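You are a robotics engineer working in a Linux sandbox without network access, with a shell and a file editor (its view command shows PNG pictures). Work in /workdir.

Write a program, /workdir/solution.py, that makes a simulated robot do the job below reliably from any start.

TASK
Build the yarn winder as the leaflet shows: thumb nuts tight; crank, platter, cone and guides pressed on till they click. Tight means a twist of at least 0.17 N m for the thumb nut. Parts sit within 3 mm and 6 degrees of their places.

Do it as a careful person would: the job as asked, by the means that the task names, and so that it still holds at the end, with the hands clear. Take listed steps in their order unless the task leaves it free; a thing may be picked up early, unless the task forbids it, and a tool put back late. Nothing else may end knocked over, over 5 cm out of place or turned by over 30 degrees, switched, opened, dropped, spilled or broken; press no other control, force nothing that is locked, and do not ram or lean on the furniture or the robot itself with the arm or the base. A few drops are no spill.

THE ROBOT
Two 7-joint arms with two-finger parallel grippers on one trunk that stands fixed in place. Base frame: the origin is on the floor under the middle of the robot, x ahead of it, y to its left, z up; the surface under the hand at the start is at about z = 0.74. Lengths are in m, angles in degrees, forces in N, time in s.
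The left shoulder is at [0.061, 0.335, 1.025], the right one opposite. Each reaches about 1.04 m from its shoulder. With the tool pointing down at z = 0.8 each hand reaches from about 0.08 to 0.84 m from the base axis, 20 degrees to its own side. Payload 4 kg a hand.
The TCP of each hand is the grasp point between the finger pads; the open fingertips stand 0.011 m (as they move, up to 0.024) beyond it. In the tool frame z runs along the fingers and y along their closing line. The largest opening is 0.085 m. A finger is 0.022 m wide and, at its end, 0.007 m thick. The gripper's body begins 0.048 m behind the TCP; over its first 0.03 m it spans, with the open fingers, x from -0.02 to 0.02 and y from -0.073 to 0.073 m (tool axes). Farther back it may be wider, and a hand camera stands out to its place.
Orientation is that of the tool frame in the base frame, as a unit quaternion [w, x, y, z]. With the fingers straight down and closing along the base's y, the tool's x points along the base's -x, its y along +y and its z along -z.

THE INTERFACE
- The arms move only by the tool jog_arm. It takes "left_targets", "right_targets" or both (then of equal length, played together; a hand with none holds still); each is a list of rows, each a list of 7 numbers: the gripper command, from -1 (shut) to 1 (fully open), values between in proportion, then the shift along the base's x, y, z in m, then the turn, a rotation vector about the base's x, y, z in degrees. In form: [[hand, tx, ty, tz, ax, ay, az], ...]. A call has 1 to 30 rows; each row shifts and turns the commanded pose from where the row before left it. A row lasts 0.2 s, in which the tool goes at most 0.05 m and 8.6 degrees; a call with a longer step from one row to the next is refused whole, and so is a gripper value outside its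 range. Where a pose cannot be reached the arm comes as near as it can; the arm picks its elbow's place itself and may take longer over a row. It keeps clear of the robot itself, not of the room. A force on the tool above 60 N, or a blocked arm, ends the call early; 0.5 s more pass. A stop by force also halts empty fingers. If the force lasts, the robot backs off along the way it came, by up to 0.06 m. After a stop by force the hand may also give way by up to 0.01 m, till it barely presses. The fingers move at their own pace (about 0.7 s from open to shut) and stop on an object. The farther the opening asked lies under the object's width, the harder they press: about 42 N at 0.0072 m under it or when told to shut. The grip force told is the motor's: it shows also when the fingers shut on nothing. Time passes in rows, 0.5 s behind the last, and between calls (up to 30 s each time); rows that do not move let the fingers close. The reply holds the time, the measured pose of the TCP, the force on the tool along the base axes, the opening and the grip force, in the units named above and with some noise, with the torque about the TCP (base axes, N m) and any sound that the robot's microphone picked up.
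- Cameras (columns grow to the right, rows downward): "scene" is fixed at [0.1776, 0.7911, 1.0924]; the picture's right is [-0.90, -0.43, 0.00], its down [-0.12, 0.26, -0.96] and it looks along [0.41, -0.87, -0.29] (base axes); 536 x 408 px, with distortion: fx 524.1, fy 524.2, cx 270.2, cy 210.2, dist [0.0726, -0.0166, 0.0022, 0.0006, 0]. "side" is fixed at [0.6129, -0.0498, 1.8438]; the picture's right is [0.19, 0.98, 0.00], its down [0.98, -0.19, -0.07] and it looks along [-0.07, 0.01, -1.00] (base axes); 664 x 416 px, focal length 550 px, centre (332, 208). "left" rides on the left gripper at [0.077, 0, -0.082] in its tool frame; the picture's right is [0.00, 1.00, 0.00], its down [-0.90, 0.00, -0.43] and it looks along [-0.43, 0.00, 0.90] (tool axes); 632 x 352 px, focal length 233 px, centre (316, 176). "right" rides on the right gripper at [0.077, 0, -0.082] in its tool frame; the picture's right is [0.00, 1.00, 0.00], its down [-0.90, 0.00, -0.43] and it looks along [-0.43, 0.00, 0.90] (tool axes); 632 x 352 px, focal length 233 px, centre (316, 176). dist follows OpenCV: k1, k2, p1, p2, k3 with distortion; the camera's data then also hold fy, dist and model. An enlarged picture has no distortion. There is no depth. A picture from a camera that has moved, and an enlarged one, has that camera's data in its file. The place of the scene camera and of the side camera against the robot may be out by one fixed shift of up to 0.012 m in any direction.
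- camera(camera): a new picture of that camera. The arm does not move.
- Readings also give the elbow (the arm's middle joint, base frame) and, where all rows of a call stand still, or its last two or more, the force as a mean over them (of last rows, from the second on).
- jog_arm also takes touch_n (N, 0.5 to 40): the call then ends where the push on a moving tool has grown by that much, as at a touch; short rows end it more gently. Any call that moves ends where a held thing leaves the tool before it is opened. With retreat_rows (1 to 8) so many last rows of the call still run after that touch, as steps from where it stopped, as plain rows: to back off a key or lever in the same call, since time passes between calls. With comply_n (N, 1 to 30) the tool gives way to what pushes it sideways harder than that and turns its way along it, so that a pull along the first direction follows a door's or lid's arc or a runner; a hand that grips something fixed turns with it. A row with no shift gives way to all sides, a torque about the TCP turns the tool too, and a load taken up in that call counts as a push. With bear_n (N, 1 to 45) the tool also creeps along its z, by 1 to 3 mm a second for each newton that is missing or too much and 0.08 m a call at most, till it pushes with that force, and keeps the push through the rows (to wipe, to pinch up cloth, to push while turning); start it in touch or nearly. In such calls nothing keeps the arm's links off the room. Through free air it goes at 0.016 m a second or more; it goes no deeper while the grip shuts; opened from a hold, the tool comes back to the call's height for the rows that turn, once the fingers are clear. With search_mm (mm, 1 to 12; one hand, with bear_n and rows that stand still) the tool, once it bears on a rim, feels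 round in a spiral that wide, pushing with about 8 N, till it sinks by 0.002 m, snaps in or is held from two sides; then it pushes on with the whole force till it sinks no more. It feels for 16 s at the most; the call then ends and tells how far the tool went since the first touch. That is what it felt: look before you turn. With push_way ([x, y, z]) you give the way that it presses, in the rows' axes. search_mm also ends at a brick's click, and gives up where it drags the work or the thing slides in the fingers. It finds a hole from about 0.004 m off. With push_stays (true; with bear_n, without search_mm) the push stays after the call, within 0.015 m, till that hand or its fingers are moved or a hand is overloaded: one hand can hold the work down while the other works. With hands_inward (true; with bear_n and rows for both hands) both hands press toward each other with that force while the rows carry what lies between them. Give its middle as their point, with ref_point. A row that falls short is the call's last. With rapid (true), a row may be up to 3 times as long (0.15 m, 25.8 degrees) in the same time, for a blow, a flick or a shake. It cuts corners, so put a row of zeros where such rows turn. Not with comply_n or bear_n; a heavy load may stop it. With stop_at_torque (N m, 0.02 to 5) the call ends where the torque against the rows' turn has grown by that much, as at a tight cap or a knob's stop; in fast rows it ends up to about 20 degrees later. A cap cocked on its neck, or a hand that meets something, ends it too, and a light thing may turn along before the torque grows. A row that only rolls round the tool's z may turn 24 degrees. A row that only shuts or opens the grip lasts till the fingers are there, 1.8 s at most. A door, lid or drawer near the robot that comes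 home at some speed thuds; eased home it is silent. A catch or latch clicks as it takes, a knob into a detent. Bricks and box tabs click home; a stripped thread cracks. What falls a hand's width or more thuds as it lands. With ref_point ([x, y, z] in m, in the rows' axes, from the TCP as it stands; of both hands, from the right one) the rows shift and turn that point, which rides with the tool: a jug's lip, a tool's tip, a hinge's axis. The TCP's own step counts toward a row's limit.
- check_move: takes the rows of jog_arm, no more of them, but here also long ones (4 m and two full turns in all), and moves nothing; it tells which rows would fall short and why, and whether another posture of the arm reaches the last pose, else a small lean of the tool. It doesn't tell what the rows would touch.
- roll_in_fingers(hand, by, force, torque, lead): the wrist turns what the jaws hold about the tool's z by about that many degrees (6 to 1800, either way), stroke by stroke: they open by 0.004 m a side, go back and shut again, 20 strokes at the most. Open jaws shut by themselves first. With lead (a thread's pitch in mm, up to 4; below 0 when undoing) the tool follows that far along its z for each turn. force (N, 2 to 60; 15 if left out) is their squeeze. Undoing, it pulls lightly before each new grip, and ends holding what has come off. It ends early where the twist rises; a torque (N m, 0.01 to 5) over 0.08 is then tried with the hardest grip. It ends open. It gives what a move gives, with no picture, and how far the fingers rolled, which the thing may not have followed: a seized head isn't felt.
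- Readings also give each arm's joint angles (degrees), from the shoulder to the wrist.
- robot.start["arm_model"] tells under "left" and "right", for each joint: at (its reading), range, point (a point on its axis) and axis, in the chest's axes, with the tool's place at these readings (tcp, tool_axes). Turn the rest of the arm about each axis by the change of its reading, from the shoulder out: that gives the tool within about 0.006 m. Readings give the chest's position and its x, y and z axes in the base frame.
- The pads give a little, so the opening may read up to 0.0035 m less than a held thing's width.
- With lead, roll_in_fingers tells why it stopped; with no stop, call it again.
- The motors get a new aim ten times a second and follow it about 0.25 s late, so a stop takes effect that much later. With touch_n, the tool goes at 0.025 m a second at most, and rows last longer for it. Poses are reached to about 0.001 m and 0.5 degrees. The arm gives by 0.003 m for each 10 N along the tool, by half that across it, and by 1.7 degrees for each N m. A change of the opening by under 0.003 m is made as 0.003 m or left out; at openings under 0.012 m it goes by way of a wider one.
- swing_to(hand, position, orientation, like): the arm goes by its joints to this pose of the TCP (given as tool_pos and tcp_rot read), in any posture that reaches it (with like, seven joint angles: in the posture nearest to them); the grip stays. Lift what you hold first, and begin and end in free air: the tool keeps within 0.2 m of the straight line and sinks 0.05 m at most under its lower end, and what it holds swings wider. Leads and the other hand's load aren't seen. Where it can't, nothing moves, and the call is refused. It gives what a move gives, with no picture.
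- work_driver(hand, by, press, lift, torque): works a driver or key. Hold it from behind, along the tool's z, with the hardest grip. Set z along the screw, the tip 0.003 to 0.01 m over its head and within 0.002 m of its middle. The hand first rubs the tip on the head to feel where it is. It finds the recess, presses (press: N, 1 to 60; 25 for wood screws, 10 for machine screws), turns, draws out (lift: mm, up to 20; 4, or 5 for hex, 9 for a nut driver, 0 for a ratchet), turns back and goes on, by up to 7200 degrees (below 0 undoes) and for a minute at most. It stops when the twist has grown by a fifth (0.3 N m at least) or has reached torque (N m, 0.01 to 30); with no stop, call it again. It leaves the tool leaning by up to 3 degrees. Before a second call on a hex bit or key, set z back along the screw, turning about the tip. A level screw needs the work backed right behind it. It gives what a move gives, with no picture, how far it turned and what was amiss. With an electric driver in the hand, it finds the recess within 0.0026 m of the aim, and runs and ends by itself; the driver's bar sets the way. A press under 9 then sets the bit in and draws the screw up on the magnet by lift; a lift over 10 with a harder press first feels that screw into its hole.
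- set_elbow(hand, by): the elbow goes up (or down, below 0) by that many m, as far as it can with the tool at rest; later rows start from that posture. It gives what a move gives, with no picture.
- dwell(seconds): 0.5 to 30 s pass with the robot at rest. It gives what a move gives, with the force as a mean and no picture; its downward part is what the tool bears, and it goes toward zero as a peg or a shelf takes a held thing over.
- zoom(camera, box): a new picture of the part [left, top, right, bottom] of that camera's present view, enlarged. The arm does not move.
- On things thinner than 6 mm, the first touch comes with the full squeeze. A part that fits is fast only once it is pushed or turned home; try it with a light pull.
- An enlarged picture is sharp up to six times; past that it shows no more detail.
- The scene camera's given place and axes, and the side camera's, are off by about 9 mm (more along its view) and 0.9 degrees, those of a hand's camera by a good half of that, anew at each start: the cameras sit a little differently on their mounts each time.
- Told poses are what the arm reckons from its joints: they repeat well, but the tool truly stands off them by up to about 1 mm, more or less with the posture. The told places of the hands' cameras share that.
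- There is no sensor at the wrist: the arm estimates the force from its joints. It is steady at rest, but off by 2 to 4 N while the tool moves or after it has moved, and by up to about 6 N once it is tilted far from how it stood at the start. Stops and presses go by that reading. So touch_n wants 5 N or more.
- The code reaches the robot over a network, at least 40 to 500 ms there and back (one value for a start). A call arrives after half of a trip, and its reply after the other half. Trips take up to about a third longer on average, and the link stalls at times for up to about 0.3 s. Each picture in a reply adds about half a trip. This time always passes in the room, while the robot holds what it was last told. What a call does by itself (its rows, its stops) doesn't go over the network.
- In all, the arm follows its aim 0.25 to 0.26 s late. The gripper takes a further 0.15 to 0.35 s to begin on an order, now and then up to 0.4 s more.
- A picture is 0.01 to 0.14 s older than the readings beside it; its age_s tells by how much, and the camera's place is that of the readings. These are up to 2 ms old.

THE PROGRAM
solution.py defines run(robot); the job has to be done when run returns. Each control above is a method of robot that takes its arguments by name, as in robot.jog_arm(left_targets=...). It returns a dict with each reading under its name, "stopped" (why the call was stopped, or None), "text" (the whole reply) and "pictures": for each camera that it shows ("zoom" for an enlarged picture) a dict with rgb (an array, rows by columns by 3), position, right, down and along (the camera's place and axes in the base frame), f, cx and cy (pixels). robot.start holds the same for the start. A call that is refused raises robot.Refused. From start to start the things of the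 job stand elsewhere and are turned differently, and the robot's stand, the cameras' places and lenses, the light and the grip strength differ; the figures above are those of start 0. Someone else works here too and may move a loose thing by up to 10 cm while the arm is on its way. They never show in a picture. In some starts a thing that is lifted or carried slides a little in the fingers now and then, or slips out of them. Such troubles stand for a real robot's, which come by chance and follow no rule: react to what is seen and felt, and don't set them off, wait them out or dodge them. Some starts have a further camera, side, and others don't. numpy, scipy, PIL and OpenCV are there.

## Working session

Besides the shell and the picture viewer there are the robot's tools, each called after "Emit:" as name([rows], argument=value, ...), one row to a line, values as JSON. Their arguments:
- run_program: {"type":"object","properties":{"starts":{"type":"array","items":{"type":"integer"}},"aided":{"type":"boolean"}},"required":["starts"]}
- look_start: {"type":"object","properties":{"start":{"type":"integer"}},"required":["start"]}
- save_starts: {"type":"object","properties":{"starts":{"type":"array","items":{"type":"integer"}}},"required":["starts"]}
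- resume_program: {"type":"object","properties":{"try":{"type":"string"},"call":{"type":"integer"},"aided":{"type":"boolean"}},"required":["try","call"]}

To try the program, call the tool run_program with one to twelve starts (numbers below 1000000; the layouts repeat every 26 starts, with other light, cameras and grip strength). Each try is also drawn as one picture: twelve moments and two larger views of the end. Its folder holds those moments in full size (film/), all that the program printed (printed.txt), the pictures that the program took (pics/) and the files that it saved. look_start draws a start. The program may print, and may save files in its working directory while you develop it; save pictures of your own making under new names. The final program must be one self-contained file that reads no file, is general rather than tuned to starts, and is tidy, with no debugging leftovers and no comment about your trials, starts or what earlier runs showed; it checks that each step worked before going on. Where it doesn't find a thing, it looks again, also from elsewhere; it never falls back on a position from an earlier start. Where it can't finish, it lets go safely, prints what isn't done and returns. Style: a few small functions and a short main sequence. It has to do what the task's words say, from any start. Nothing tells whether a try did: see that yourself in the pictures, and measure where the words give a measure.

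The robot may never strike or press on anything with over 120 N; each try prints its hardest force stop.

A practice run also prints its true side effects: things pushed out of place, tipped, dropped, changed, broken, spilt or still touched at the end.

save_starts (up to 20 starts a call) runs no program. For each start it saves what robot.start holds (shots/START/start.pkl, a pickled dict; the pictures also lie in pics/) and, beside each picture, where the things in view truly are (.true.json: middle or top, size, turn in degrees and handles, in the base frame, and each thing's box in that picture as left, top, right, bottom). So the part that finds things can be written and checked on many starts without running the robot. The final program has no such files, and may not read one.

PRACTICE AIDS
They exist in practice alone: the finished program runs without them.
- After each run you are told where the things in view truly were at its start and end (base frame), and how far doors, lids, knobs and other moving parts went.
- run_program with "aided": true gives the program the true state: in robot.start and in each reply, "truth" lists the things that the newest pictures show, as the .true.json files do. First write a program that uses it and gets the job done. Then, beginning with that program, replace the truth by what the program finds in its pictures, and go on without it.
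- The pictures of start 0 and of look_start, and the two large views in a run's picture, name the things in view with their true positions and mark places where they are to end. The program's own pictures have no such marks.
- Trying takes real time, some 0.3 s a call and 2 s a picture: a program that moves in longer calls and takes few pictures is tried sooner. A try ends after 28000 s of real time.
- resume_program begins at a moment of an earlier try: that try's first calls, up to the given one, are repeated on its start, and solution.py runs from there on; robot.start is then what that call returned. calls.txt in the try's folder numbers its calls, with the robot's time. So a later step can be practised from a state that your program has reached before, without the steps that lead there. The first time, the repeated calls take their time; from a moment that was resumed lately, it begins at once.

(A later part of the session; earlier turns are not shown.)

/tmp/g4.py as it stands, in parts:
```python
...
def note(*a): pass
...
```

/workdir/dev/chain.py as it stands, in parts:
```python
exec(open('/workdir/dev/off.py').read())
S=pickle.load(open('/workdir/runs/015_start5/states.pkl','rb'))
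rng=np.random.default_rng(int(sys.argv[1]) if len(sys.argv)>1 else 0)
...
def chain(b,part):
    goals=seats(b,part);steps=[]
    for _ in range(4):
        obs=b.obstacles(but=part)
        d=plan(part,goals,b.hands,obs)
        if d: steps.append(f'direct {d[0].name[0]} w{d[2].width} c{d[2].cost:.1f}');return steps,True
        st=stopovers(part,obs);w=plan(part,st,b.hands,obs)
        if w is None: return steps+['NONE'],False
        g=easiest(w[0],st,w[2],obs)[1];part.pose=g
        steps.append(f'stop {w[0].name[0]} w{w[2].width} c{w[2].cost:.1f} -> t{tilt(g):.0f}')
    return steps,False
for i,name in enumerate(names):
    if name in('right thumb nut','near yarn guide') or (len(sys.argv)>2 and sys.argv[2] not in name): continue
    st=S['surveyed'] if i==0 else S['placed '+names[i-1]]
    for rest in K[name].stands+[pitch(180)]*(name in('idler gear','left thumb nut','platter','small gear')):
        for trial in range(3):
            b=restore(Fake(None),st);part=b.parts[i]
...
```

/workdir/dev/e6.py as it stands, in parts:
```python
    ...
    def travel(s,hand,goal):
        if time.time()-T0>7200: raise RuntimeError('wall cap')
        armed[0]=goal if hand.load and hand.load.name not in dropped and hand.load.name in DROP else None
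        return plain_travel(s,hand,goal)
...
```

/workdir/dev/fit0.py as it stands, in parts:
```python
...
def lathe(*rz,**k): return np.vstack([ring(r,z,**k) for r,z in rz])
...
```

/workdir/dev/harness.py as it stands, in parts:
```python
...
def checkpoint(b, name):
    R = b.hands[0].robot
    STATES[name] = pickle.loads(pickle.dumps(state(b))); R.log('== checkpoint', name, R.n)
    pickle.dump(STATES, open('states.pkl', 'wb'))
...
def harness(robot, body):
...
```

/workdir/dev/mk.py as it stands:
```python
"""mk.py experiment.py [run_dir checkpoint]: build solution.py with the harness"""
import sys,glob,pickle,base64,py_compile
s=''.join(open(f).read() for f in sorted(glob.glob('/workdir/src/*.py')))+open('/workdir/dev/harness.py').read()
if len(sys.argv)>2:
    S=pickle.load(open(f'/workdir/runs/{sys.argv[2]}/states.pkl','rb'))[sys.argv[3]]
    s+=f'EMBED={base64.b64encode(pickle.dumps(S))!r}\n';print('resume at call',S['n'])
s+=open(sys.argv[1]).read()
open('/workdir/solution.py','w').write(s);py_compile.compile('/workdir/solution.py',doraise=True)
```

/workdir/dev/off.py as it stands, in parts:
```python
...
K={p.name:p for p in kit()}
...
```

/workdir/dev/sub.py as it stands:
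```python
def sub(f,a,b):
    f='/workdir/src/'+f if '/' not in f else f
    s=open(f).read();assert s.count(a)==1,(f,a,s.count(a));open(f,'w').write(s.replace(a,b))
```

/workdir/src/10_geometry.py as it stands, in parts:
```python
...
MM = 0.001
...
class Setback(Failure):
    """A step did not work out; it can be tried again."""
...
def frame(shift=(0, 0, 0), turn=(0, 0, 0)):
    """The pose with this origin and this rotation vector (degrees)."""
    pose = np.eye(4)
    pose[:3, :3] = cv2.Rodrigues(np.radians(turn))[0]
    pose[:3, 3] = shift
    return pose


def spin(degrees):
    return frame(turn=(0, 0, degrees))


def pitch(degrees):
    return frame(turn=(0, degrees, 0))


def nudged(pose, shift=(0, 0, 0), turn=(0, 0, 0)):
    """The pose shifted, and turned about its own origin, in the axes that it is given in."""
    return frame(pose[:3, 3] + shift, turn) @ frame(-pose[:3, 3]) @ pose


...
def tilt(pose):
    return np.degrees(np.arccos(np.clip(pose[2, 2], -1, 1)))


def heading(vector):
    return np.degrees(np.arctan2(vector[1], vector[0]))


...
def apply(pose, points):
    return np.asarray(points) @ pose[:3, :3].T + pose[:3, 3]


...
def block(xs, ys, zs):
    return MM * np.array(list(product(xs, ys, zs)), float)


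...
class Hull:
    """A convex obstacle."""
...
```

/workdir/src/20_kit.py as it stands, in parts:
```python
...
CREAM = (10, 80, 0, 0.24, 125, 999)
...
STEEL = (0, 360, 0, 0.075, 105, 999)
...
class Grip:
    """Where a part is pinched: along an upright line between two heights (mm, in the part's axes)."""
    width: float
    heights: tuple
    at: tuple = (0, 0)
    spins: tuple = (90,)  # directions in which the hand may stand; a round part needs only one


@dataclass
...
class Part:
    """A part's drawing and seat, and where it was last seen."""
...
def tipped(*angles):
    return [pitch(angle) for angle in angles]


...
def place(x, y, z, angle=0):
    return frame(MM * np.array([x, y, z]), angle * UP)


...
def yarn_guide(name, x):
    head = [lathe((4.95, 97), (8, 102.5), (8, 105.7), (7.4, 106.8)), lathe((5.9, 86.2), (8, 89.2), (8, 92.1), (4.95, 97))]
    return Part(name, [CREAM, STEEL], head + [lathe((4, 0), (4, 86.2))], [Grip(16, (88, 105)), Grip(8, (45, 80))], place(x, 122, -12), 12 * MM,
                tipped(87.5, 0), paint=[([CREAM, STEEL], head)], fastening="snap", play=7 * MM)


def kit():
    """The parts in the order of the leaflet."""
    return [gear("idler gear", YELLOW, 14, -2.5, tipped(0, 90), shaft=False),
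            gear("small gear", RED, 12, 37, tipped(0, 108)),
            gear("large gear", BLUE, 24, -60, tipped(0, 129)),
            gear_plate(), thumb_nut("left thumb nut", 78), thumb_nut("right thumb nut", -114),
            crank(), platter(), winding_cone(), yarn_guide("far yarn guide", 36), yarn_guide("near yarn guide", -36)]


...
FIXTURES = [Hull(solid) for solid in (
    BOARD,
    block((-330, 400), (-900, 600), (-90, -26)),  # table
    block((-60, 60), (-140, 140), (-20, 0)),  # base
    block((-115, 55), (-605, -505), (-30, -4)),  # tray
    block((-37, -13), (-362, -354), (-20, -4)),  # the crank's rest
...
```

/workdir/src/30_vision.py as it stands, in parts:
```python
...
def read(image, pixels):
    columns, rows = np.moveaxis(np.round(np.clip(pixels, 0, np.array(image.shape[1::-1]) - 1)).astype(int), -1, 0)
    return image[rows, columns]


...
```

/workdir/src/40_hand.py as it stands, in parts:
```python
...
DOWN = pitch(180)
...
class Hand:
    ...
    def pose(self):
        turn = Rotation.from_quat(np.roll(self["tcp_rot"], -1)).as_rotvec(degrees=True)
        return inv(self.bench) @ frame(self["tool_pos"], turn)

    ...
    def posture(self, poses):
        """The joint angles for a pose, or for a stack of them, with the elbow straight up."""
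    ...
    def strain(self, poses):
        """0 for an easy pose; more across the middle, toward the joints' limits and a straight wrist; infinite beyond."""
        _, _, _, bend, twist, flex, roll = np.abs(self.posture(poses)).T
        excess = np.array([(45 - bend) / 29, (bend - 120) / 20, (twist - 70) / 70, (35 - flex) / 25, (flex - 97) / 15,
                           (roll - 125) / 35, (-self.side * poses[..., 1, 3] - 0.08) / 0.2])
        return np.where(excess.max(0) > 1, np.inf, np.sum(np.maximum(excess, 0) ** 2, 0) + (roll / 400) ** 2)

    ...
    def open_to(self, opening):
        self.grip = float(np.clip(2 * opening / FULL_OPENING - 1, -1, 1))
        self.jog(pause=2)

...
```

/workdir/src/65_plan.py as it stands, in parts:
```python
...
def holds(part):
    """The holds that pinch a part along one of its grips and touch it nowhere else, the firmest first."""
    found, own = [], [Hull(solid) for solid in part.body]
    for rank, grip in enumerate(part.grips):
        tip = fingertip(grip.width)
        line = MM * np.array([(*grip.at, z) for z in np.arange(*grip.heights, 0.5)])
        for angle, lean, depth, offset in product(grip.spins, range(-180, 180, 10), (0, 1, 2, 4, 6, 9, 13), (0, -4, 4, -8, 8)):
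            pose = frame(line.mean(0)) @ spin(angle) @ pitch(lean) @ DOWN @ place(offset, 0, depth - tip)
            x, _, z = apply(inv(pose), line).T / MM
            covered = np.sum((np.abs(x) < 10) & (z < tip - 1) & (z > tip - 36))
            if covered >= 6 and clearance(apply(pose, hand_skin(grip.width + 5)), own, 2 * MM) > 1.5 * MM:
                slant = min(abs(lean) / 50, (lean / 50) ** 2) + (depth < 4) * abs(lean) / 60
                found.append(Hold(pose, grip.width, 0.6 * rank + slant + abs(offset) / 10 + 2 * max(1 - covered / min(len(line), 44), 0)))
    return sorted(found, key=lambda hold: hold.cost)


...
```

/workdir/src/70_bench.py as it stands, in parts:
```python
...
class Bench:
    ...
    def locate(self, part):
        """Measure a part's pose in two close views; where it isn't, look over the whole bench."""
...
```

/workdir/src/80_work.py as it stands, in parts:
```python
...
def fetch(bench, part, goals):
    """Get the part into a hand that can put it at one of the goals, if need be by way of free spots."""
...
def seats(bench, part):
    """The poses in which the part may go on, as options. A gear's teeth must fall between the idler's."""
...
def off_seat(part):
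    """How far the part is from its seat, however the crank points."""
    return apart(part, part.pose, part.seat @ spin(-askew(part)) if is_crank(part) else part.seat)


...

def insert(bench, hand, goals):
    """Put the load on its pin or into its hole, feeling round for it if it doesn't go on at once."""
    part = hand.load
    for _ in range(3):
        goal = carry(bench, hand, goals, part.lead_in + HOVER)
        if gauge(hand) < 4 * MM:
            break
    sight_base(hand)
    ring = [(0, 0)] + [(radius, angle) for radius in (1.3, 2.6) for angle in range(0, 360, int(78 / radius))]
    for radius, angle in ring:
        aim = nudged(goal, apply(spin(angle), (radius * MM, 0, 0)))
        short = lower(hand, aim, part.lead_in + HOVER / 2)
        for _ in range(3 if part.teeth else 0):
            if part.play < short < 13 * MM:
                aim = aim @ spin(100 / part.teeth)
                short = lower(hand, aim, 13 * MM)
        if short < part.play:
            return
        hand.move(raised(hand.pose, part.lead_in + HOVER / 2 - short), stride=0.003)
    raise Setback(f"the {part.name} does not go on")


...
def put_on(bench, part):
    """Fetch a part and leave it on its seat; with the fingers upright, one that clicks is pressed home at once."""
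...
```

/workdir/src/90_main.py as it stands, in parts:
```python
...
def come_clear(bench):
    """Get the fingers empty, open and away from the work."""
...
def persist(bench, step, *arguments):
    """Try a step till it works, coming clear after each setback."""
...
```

```bash
cd /workdir; cp dev/bak/src_v8/30_vision.py src/30_vision.py; python3 - <<'E'
exec(open('/workdir/dev/sub.py').read())
sub('20_kit.py','''    spins: tuple = (90,)  # directions in which the hand may stand; a round part needs only one
''','''    spins: tuple = (90,)  # directions in which the hand may stand; a round part needs only one
    lean: int = 180  # how far the hand may lean from the line
''')
sub('20_kit.py','''    return Part(name, [CREAM, STEEL], head + [lathe((4, 0), (4, 86.2))], [Grip(16, (88, 105)), Grip(8, (45, 80))], place(x, 122, -12), 12 * MM,
                tipped(87.5, 0), paint=[([CREAM, STEEL], head)], fastening="snap", play=7 * MM)''','''    grips = [Grip(16, (88, 105), lean=50), Grip(8, (45, 80))]
    return Part(name, [CREAM, STEEL], head + [lathe((4, 0), (4, 86.2))], grips, place(x, 122, -12), 12 * MM,
                tipped(87.5, 0), paint=[([CREAM, STEEL], head)], fastening="snap", play=5 * MM)''')
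sub('65_plan.py','''        for angle, lean, depth, offset in product(grip.spins, range(-180, 180, 10), (0, 1, 2, 4, 6, 9, 13), (0, -4, 4, -8, 8)):''',
'''        leans = range(-grip.lean, grip.lean + 1, 10)
        for angle, lean, depth, offset in product(grip.spins, leans, (0, 1, 2, 4, 6, 9, 13), (0, -4, 4, -8, 8)):''')
sub('80_work.py','''def insert(bench, hand, goals):''','''def probes(hand, goal):
    """Level shifts to try, the likeliest first. They go farthest along the camera's line of sight, which it judges worst."""
    sight = (goal - hand.pose @ hand.camera)[:3, 3]
    ahead = sight * (1, 1, 0) / norm(sight)
    lattice = [(i + j % 2 / 2, 0.87 * j, 0) for i, j in product(range(-6, 7), range(-2, 3))]
    shifts = apply(spin(heading(ahead)), 1.3 * MM * np.array(lattice))
    doubts = norm(shifts - 0.65 * np.outer(shifts @ ahead, ahead), axis=1)
    return shifts[np.argsort(doubts)[:np.sum(doubts < 2.9 * MM)]]


def insert(bench, hand, goals):''')
sub('80_work.py','''    ring = [(0, 0)] + [(radius, angle) for radius in (1.3, 2.6) for angle in range(0, 360, int(78 / radius))]
    for radius, angle in ring:
        aim = nudged(goal, apply(spin(angle), (radius * MM, 0, 0)))
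''','''    for shift in probes(hand, goal):
        aim = nudged(goal, shift)
''')
sub('/workdir/dev/chain.py',"if name in('right thumb nut','near yarn guide') or","if name in('right thumb nut',) or")
sub('/workdir/dev/chain.py',"steps.append(f'direct {d[0].name[0]} w{d[2].width} c{d[2].cost:.1f}')","steps.append(f'direct {d[0].name[0]} w{d[2].width} t{tilt(d[2].pose):.0f} z{d[2].pose[2,3]*1e3:.0f} c{d[2].cost:.1f}')")
sub('/workdir/dev/chain.py',"for trial in range(3):","for trial in range(int(sys.argv[3]) if len(sys.argv)>3 else 3):")
sub('/workdir/dev/chain.py',"for rest in K[name].stands+","for rest in K[name].stands[:1 if 'guide' in name else 9]+")
sub('/workdir/dev/chain.py',"runs/015_start5/","runs/023_start'+(sys.argv[4] if len(sys.argv)>4 else '22')+'/")
E
export OMP_NUM_THREADS=1; python3 dev/chain.py 1 guide 8 22 > /tmp/o1.txt 2>&1 & python3 dev/chain.py 2 guide 8 9 > /tmp/o2.txt 2>&1; wait; cat /tmp/o1.txt /tmp/o2.txt | sed 's/yarn guide//; s/ t87.5 h[-0-9.]*//'
```

```text
ok  far  [-20.4, 405.4, -11.9] z[38.1, 51.8] ['direct l w8 t110 z69 c2.2'] 3s
ok  far  [-209.3, 228.2, -21.9] z[-76.0, -13.7] ['direct l w16 t180 z111 c0.9'] 3s
ok  far  [-91.4, 259.6, -11.9] z[-19.1, 70.7] ['direct l w16 t140 z109 c1.6'] 3s
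ok  far  [-43.1, -329.4, -11.9] z[-55.0, 34.8] ['direct l w16 t130 z106 c1.9'] 4s
ok  far  [-140.7, -213.9, -21.9] z[0.1, -87.5] ['direct r w8 t100 z62 c2.8'] 7s
ok  far  [155.0, 202.3, -11.9] z[-75.0, -14.8] ['direct r w16 t140 z106 c2.6'] 7s
ok  far  [-204.6, 25.7, -21.9] z[-75.2, 14.6] ['direct r w16 t160 z110 c1.6'] 2s
ok  far  [-195.7, 127.2, -21.9] z[36.9, -53.0] ['direct l w8 t90 z62 c2.6'] 9s
ok  near  [11.2, -215.9, -11.9] z[32.3, -57.6] ['direct r w8 t90 z62 c2.6'] 6s
ok  near  [-162.3, 287.7, -21.9] z[-24.0, -65.9] ['direct l w16 t140 z106 c2.6'] 4s
ok  near  [87.0, -277.5, -11.9] z[18.8, -71.0] ['direct r w8 t90 z62 c2.6'] 4s
ok  near  [-145.4, -376.6, -21.9] z[37.8, -52.0] ['direct r w16 t130 z108 c3.3'] 3s
ok  near  [115.9, 338.9, -11.9] z[-79.6, 10.1] ['direct l w8 t110 z70 c4.5'] 4s
ok  near  [-113.1, -443.6, -21.9] z[-37.5, -52.4] ['direct r w16 t140 z106 c2.6'] 3s
ok  near  [60.8, 302.0, -11.9] z[-11.5, 78.3] ['direct l w16 t160 z110 c1.6'] 2s
ok  near  [155.8, -314.5, -11.9] z[-83.1, 6.4] ['direct r w8 t110 z70 c4.5'] 4s
ok  far  [-184.2, 90.1, -21.9] z[-7.7, -81.9] ['direct l w16 t140 z106 c2.6'] 6s
ok  far  [-146.7, -400.4, -21.9] z[-9.0, 80.7] ['direct r w16 t140 z106 c2.6'] 4s
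ok  far  [-51.3, 152.4, -11.9] z[-62.1, 27.8] ['direct l w16 t130 z105 c1.5'] 2s
ok  far  [26.9, 420.7, -11.9] z[-24.1, -65.8] ['direct l w16 t140 z106 c2.6'] 6s
ok  far  [-67.3, -281.5, -11.9] z[-34.5, 55.4] ['direct r w16 t140 z109 c1.6'] 3s
ok  far  [-20.7, 352.1, -11.9] z[9.2, -80.5] ['direct l w16 t130 z103 c3.0'] 8s
ok  far  [-95.9, 381.8, -11.9] z[-79.2, 10.5] ['direct l w16 t130 z105 c1.5'] 2s
ok  far  [50.6, -353.5, -11.9] z[52.3, 37.6] ['stop r w8 c3.0 -> t0', 'direct l w16 t170 z107 c0.0'] 7s
ok  near  [-141.3, 346.0, -21.9] z[-25.2, -64.6] ['direct l w16 t140 z106 c2.6'] 3s
ok  near  [111.2, 130.0, -11.9] z[-56.3, 33.6] ['direct l w16 t140 z106 c2.6'] 5s
ok  near  [-49.1, 353.0, -11.9] z[-49.0, -40.9] ['direct r w16 t150 z117 c2.0'] 5s
ok  near  [-180.7, -415.3, -21.9] z[-17.3, -72.5] ['direct r w16 t140 z106 c2.6'] 3s
ok  near  [-42.0, 358.0, -11.9] z[30.6, -59.2] ['direct l w16 t130 z103 c3.0'] 5s
ok  near  [-69.8, 426.3, -11.9] z[-56.8, -33.1] ['direct l w16 t130 z105 c1.5'] 2s
ok  near  [78.7, -83.5, -11.9] z[19.4, 70.5] ['stop r w8 c6.4 -> t88', 'direct r w16 t140 z106 c2.6'] 28s
ok  near  [-153.0, -286.9, -21.9] z[-52.6, -37.3] ['direct r w8 t100 z58 c3.2'] 3s
```

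```bash
cd /workdir; grep -B9 "out of reach" runs/023_start3/log.txt | head -12 | cut -c1-330; grep -B3 -A3 "neither" runs/023_start3/log.txt | cut -c1-140;  grep -A14 "neither" runs/023_start3/log.txt | grep "#" | cut -c1-140
```

```text
   # scan 213 3
   # scan 213 3
   # search near yarn guide [-132.2, 30.8, -22.2] z[-53.3, 36.6] t87.6 h55.8 any 0.74
   # plan near yarn guide direct right 16 [-0.0, -13.7, 110.4] z[0.0, 20.0] t160.0 h-90.0 1.61
836 2300s swing_to l  -> [-159.1, 260.6, 215.2] t6.1 h-80.1 F [1.1, -0.2, -0.3] T [-0.02, -0.02, -0.22] o85.3 g0  
837 2303s swing_to l  -> [-228.5, 430.9, 310.3] t0.1 h-89.9 F [1.4, -1.5, -1.2] T [0.2, 0.05, -0.24] o85.3 g0  
838 2307s swing_to r  -> [-78.0, -403.0, 240.3] t23.7 h-100.5 F [-0.7, -0.8, -0.5] T [-0.14, -0.02, 0.03] o85.3 g0  
839 2310s swing_to r  -> [-57.3, -123.8, 137.4] t46.2 h-124.2 F [-0.5, -2.6, 2.5] T [0.37, 0.08, 0.2] o85.3 g0  
   # swing_to right {} REFUSED it found no way there; nothing moved [86.4, 84.7, -0.0, 36.9, 52.5, 103.5, -132.1] [[-21.0, 4.1, 8.0, 97.0, -0.6, 78.9, 28.9], [50.3, 57.8, 3.9, 56.9, 33.1, 94.7, -77.3]]
840 2314s jog_arm r rows=18 g1.00 [-200.1, 248.7, -122.2] [6.1, -47.3, 12.0] -> [-217.6, 99.0, 33.5] t64.6 h-129.0 F [-2.0, -1.3, 2.4] T [0.13, 0.32, 0.38] o85.3 g0 right hand out of reach, approached as far as the arm can: row 16 (row 16: the arm would meet the robot's body; short by 0.011 m and 2.0 degrees) ['right hand out of
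   # SETBACK the right arm was stopped: out of reach
841 2315s jog_arm r rows=4 g1.00 [-19.9, 18.4, 12.9] [0.0, 0.0, 0.0] -> [-218.3, 99.9, 34.0] t64.5 h-129.0 F [-1.8, -0.8, 1.9] T [0.11, 0.19, 0.27] o85.3 g0 right hand out of reach, approached as far as the arm can: row 1 (row 1: the arm would meet the robot's body; short by 0.007 m and 0.0 degrees) ['right hand out of reach, ap
544 1604s dwell r seconds=0.5 -> [148.3, -102.3, 155.9] t12.0 h-17.2 F [-1.3, 1.2, 0.0] T [-0.1, -0.15, 0.0] o85.3 g0  
545 zoom r
   # search winding cone [181.4, -34.3, 3.5] z[-1.7, -86.7] t92.8 h0.9 hint 0.78
   # SETBACK the winding cone can be neither taken nor pushed free
546 1624s jog_arm r rows=3 g1.00 [-5.7, -3.0, 28.9] [0.2, 0.1, -0.2] -> [143.0, -104.5, 185.4] t12.0 h-17.2 F [-0.6, 2.3, -0.1] T [-0.21, -0
547 1625s jog_arm r rows=2 g1.00 [0.0, 0.0, 0.0] [0.0, 0.0, 0.0] -> [142.4, -105.2, 185.2] t12.0 h-17.2 F [-0.5, 1.6, -1.1] T [-0.09, -0.05,
== checkpoint setback winding cone 2 547
   # SETBACK the winding cone can be neither taken nor pushed free
   # search winding cone [181.6, -34.4, 4.5] z[-1.8, -86.2] t93.4 h-0.1 hint 0.77
   # plan winding cone stopover right 32 [-0.0, -22.7, 65.3] z[0.0, 80.0] t80.0 h90.0 5.3
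   # confirm [181.6, -34.4, 4.6] z[-1.8, -86.2] t93.4 h177.0
```

```bash
cd /workdir; python3 - <<'E'
exec(open('/workdir/dev/sub.py').read())
sub('20_kit.py','block((-330, 400), (-900, 600), (-90, -26)),  # table','block((-700, 400), (-900, 900), (-90, -26)),  # table')
sub('40_hand.py','''        _, _, _, bend, twist, flex, roll = np.abs(self.posture(poses)).T
''','''        angles = self.posture(poses).T
        inward, (bend, twist, flex, roll) = -self.side * angles[0], np.abs(angles[3:])
''')
sub('40_hand.py','''(roll - 125) / 35, (-self.side''','''(roll - 125) / 35, (inward - 55) / 17, (-self.side''')
E
cat > dev/e7.py <<'E'
import zlib
T0=time.time()
def cycle(b):
    R=b.hands[0].robot
    rng=np.random.default_rng(zlib.crc32(R.start['pictures']['left']['rgb'].tobytes()))
    persist(b,get_bearings);checkpoint(b,'surveyed')
    FIXTURES.extend(Hull(apply(p.seat,s)) for p in b.parts[:9] for s in p.body)
    globals()['press']=lambda h:False
    def toss(b,part):
        b.locate(part);hand=fetch(b,part,seats(b,part))
        for _ in range(50):
            spot=np.array([rng.uniform(-0.06,0.08),hand.side*rng.uniform(0.19,0.3),0.03])
            pose=frame(spot)@spin(rng.uniform(0,360))@pitch(20)@spin(rng.uniform(0,360))@hand.hold.pose
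            if hand.strain(pose)<1.5 and tilt(pose@DOWN)<40: break
        b.travel(hand,pose);hand.open_to(85);note('DROPPED',part.name);come_clear(b)
    def put(b,part):
        try:
            b.locate(part)
            if off_seat(part)>part.play+MM: put_on(b,part)
            if off_seat(part)>part.play+2*MM: raise Setback('not on its seat')
        except Setback as s: note('SETBACK',s);raise Setback(str(s).replace('was stopped: stopped','')[:48]) from None
    for k in range(6):
        if time.time()-T0>4200: break
        part=b.parts[9+k%2]
        try:
            persist(b,toss,part);checkpoint(b,f'setback {part.name} {k}');persist(b,put,part);print('seated',part.name)
        except Failure as f: print('FAILED',part.name,f)
    persist(b,withdraw)
def run(robot): harness(robot,cycle)
E
python3 dev/mk.py dev/e7.py; cp -r src dev/bak/src_v9
```

```text
(no output)
```

Emit:
run_program(starts=[3,9,12,22,25])

```text
start 3: the program ran to its end; ended at 1761 s after 750 calls; force stops 0; side effects: none; picture: runs/024_start3/film.png
truly, at the start (base frame, m): large gear middle [0.476, -0.159, 0.775], turned -151.0 degrees; idler gear middle [0.755, 0.371, 0.76], turned -121.0 degrees; small gear middle [0.486, 0.038, 0.775], turned -171.0 degrees; gear plate middle [0.723, 0.052, 0.765], turned -90.0 degrees; thumb nut middle [0.639, 0.372, 0.757], turned 59.0 degrees; yarn guide middle [0.683, 0.435, 0.803], turned -90.0 degrees; thumb nut middle [0.62, -0.307, 0.757], turned 25.0 degrees; yarn guide middle [0.683, -0.315, 0.803], turned -90.0 degrees; crank middle [0.545, -0.311, 0.761], turned 126.0 degrees; platter middle [0.46, 0.207, 0.759], turned -9.0 degrees; winding cone middle [0.688, -0.123, 0.768], turned -173.0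 degrees; pink tray middle [0.558, -0.495, 0.751], turned 0.0 degrees; winder base middle [0.588, 0.06, 0.779], turned -90.0 degrees; yarn winder board middle [0.623, 0.06, 0.753], turned -90.0 degrees; yarn winder leaflet middle [0.872, 0.087, 0.873], turned -90.0 degrees
truly, at the end (base frame, m): large gear middle [0.476, -0.159, 0.775], turned -151.0 degrees; idler gear middle [0.755, 0.371, 0.76], turned -121.0 degrees; small gear middle [0.486, 0.038, 0.775], turned -171.0 degrees; gear plate middle [0.723, 0.052, 0.765], turned -90.0 degrees; thumb nut middle [0.639, 0.372, 0.757], turned 59.0 degrees; yarn guide middle [0.552, 0.182, 0.808], turned -154.0 degrees; thumb nut middle [0.621, -0.308, 0.757], turned 24.0 degrees; yarn guide middle [0.625, 0.182, 0.808], turned -72.0 degrees; crank middle [0.545, -0.311, 0.761], turned 126.0 degrees; platter middle [0.454, 0.206, 0.759], turned -5.0 degrees; winding cone middle [0.687, -0.117, 0.767], turned 105.0 degrees; pincushion middle [0.328, -0.7, 0.757], turned -90.0 degrees; pink tray middle [0.558, -0.495, 0.751], turned 0.0 degrees
seated far yarn guide
Setback: the near yarn guide is not where it should be.
seated near yarn guide
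Setback: the far yarn guide is not where it should be.
Setback: the far yarn guide is not where it should be.
seated far yarn guide
seated near yarn guide
seated far yarn guide
seated near yarn guide

start 9: the program ran to its end; ended at 2061 s after 865 calls; force stops 0; side effects: none; picture: runs/024_start9/film.png
truly, at the start (base frame, m): large gear middle [0.542, -0.281, 0.775], turned 97.0 degrees; idler gear middle [0.658, 0.452, 0.76], turned -132.0 degrees; small gear middle [0.544, 0.421, 0.775], turned 146.0 degrees; gear plate middle [0.773, 0.102, 0.765], turned -90.0 degrees; thumb nut middle [0.717, 0.579, 0.747], turned -148.0 degrees; yarn guide middle [0.733, 0.485, 0.803], turned -90.0 degrees; thumb nut middle [0.694, -0.305, 0.757], turned 156.0 degrees; yarn guide middle [0.733, -0.265, 0.803], turned -90.0 degrees; crank middle [0.532, 0.103, 0.761], turned 141.0 degrees; platter middle [0.542, 0.495, 0.769], turned 1.0 degrees; winding cone middle [0.776, -0.064, 0.768], turned 71.0 degrees; winder base middle [0.638, 0.11, 0.779], turned -90.0 degrees; yarn winder board middle [0.673, 0.11, 0.753], turned -90.0 degrees; pink tray middle [0.608, -0.445, 0.751], turned 0.0 degrees
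truly, at the end (base frame, m): large gear middle [0.542, -0.281, 0.775], turned 97.0 degrees; idler gear middle [0.657, 0.452, 0.76], turned -132.0 degrees; small gear middle [0.544, 0.421, 0.775], turned 146.0 degrees; gear plate middle [0.773, 0.102, 0.765], turned -90.0 degrees; thumb nut middle [0.717, 0.579, 0.747], turned -148.0 degrees; yarn guide middle [0.674, 0.232, 0.808], turned 15.0 degrees; thumb nut middle [0.694, -0.305, 0.757], turned 156.0 degrees; yarn guide middle [0.602, 0.232, 0.808], turned -161.0 degrees; crank middle [0.531, 0.103, 0.761], turned 142.0 degrees; platter middle [0.542, 0.495, 0.769], turned 1.0 degrees; winding cone middle [0.77, -0.063, 0.767], turned 153.0 degrees; pincushion middle [0.378, -0.65, 0.757], turned -90.0 degrees; pink tray middle [0.608, -0.445, 0.751], turned 0.0 degrees
Setback: the far yarn guide is not where it should be.
Setback: the far yarn guide needs another hold.
Setback: the far yarn guide needs another hold.
Setback: the far yarn guide does not go on.
seated far yarn guide
Setback: the near yarn guide is not where it should be.
Setback: the near yarn guide is not where it should be.
seated near yarn guide
seated far yarn guide
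seated near yarn guide
seated far yarn guide
seated near yarn guide

start 12: the program ran to its end; ended at 2387 s after 809 calls; force stops 0; side effects: none; picture: runs/024_start12/film.png
truly, at the start (base frame, m): large gear middle [0.523, -0.371, 0.775], turned -65.0 degrees; idler gear middle [0.665, 0.338, 0.76], turned 146.0 degrees; small gear middle [0.482, 0.271, 0.775], turned -170.0 degrees; gear plate middle [0.723, -0.098, 0.765], turned -90.0 degrees; thumb nut middle [0.593, 0.338, 0.757], turned -62.0 degrees; yarn guide middle [0.683, 0.285, 0.803], turned -90.0 degrees; thumb nut middle [0.615, -0.513, 0.757], turned 172.0 degrees; yarn guide middle [0.683, -0.465, 0.803], turned -90.0 degrees; crank middle [0.541, -0.485, 0.761], turned 148.0 degrees; platter middle [0.458, 0.087, 0.759], turned 101.0 degrees; winding cone middle [0.683, -0.305, 0.795], turned -90.0 degrees; winder base middle [0.588, -0.09, 0.779], turned -90.0 degrees; pink tray middle [0.558, -0.645, 0.751], turned 0.0 degrees; yarn winder board middle [0.623, -0.09, 0.753], turned -90.0 degrees
truly, at the end (base frame, m): large gear middle [0.523, -0.371, 0.775], turned -65.0 degrees; idler gear middle [0.665, 0.338, 0.76], turned 146.0 degrees; small gear middle [0.482, 0.271, 0.775], turned -169.0 degrees; gear plate middle [0.729, -0.099, 0.765], turned -89.0 degrees; thumb nut middle [0.593, 0.338, 0.757], turned -62.0 degrees; yarn guide middle [0.713, -0.098, 0.756], turned -19.0 degrees; thumb nut middle [0.615, -0.513, 0.757], turned 172.0 degrees; yarn guide middle [0.624, 0.032, 0.808], turned -175.0 degrees; crank middle [0.541, -0.485, 0.761], turned 148.0 degrees; platter middle [0.458, 0.087, 0.759], turned 101.0 degrees; winding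 cone middle [0.683, -0.305, 0.795], turned -90.0 degrees; pink tray middle [0.558, -0.645, 0.751], turned 0.0 degrees
Setback: the left arm  (left hand): the held thing left t.
Setback: no hold was found for the far yarn guide.
seated far yarn guide
FAILED near yarn guide the near yarn guide was not found
seated far yarn guide
FAILED near yarn guide the near yarn guide was not found

start 22: the program ran to its end; ended at 2030 s after 821 calls; force stops 0; side effects: none; picture: runs/024_start22/film.png
truly, at the start (base frame, m): large gear middle [0.511, -0.295, 0.773], turned -116.0 degrees; idler gear middle [0.819, 0.435, 0.76], turned -6.0 degrees; small gear middle [0.526, 0.26, 0.775], turned -120.0 degrees; gear plate middle [0.773, 0.002, 0.765], turned -90.0 degrees; thumb nut middle [0.693, 0.232, 0.757], turned -84.0 degrees; yarn guide middle [0.733, 0.385, 0.803], turned -90.0 degrees; thumb nut middle [0.647, -0.406, 0.757], turned 178.0 degrees; yarn guide middle [0.733, -0.365, 0.803], turned -90.0 degrees; crank middle [0.614, -0.237, 0.761], turned -180.0 degrees; platter middle [0.597, 0.365, 0.769], turned -33.0 degrees; winding cone middle [0.774, -0.18, 0.768], turned 155.0 degrees; winder base middle [0.638, 0.01, 0.779], turned -90.0 degrees; yarn winder board middle [0.673, 0.01, 0.753], turned -90.0 degrees; pink tray middle [0.608, -0.545, 0.751], turned 0.0 degrees
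truly, at the end (base frame, m): large gear middle [0.51, -0.295, 0.773], turned -116.0 degrees; idler gear middle [0.819, 0.435, 0.76], turned -6.0 degrees; small gear middle [0.526, 0.26, 0.775], turned -120.0 degrees; gear plate middle [0.773, 0.002, 0.765], turned -90.0 degrees; thumb nut middle [0.693, 0.232, 0.757], turned -84.0 degrees; yarn guide middle [0.674, 0.132, 0.808], turned -39.0 degrees; thumb nut middle [0.647, -0.406, 0.757], turned 178.0 degrees; yarn guide middle [0.603, 0.132, 0.808], turned -163.0 degrees; crank middle [0.614, -0.237, 0.761], turned -180.0 degrees; platter middle [0.597, 0.365, 0.769], turned -33.0 degrees; winding cone middle [0.771, -0.187, 0.767], turned -121.0 degrees; pincushion middle [0.378, -0.75, 0.757], turned -90.0 degrees; pink tray middle [0.608, -0.545, 0.751], turned 0.0 degrees
Setback: the far yarn guide is not where it should be.
seated far yarn guide
Setback: the right arm  (right hand): the held thing left.
seated near yarn guide
seated far yarn guide
seated near yarn guide
Setback: the left arm was stopped: stopped (left hand): the held thing left the tool; the commanded pose is now the measured one.
Setback: the far yarn guide needs another hold.
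Setback: the left arm  in row 5 (left hand): the held thi.
seated far yarn guide
seated near yarn guide

start 25: the program ran to its end; ended at 2933 s after 856 calls; force stops 0; side effects: none; picture: runs/024_start25/film.png
truly, at the start (base frame, m): large gear middle [0.478, -0.143, 0.775], turned -17.0 degrees; idler gear middle [0.754, 0.443, 0.76], turned 78.0 degrees; small gear middle [0.487, 0.452, 0.775], turned 102.0 degrees; gear plate middle [0.723, 0.102, 0.765], turned -90.0 degrees; thumb nut middle [0.609, 0.336, 0.757], turned 37.0 degrees; yarn guide middle [0.683, 0.485, 0.803], turned -90.0 degrees; thumb nut middle [0.722, -0.181, 0.757], turned 46.0 degrees; yarn guide middle [0.683, -0.265, 0.803], turned -90.0 degrees; crank middle [0.495, -0.031, 0.761], turned 98.0 degrees; platter middle [0.572, 0.47, 0.769], turned -172.0 degrees; winding cone middle [0.668, -0.088, 0.768], turned 52.0 degrees; winder base middle [0.588, 0.11, 0.779], turned -90.0 degrees; yarn winder board middle [0.623, 0.11, 0.753], turned -90.0 degrees; pink tray middle [0.558, -0.445, 0.751], turned 0.0 degrees
truly, at the end (base frame, m): large gear middle [0.478, -0.143, 0.775], turned -17.0 degrees; idler gear middle [0.754, 0.443, 0.76], turned 78.0 degrees; small gear middle [0.487, 0.452, 0.775], turned 102.0 degrees; gear plate middle [0.723, 0.102, 0.765], turned -90.0 degrees; thumb nut middle [0.609, 0.336, 0.757], turned 37.0 degrees; yarn guide middle [0.622, 0.16, 0.772], turned -175.0 degrees; thumb nut middle [0.727, -0.181, 0.757], turned 42.0 degrees; yarn guide middle [0.729, -0.122, 0.756], turned -89.0 degrees; crank middle [0.495, -0.031, 0.761], turned 98.0 degrees; platter middle [0.572, 0.47, 0.769], turned -172.0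 degrees; winding cone middle [0.651, -0.074, 0.767], turned 138.0 degrees; pincushion middle [0.328, -0.65, 0.757], turned -90.0 degrees; pink tray middle [0.558, -0.445, 0.751], turned 0.0 degrees
Setback: the far yarn guide needs another hold.
Setback: the far yarn guide needs another hold.
Setback: the far yarn guide needs another hold.
Setback: the far yarn guide is not in the fingers.
Setback: the far yarn guide can be neither taken nor push.
Setback: the far yarn guide can be neither taken nor push.
Setback: the far yarn guide can be neither taken nor push.
Setback: the far yarn guide can be neither taken nor push.
Setback: the far yarn guide needs another hold.
Setback: the far yarn guide can be neither taken nor push.
FAILED far yarn guide there were too many setbacks
Setback: the near yarn guide can be neither taken nor pus.
Setback: the near yarn guide can be neither taken nor pus.
Setback: the near yarn guide can be neither taken nor pus.
Setback: the near yarn guide can be neither taken nor pus.
Setback: the near yarn guide needs another hold.
Setback: the near yarn guide needs another hold.
Setback: the near yarn guide needs another hold.
Setback: the near yarn guide needs another hold.
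FAILED near yarn guide the near yarn guide was not found
```

```bash
cd /workdir && ls && ls runs | tail -30 && wc -l src/* && cat dev/final.py
```

```text
__pycache__
dev
pics
runs
shots
solution.py
src
start0
020_start7
021_start26
021_start27
021_start28
021_start29
021_start30
021_start31
021_start32
021_start33
021_start34
021_start35
021_start36
021_start37
022_start38
022_start39
022_start40
022_start41
022_start42
022_start43
023_start13
023_start22
023_start25
023_start3
023_start6
023_start9
024_start12
024_start22
024_start25
024_start3
024_start9
  119 src/10_geometry.py
  177 src/20_kit.py
  181 src/30_vision.py
  161 src/40_hand.py
   79 src/50_calib.py
  208 src/60_search.py
  165 src/65_plan.py
  112 src/70_bench.py
  314 src/80_work.py
   54 src/90_main.py
 1570 total
"""build the final solution.py: the sources without their note() lines"""
import glob,re,py_compile
s=''.join(open(f).read() for f in sorted(glob.glob('/workdir/src/*.py')))
s=''.join(l for l in s.splitlines(True) if not re.match(r'\s*note\(',l))
s=re.sub(r'\n*(# -{20,})',r'\n\n\n\1',s)
assert 'note(' not in s
open('/workdir/solution.py','w').write(s);py_compile.compile('/workdir/solution.py',doraise=True);print(len(s.splitlines()),'lines')
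```

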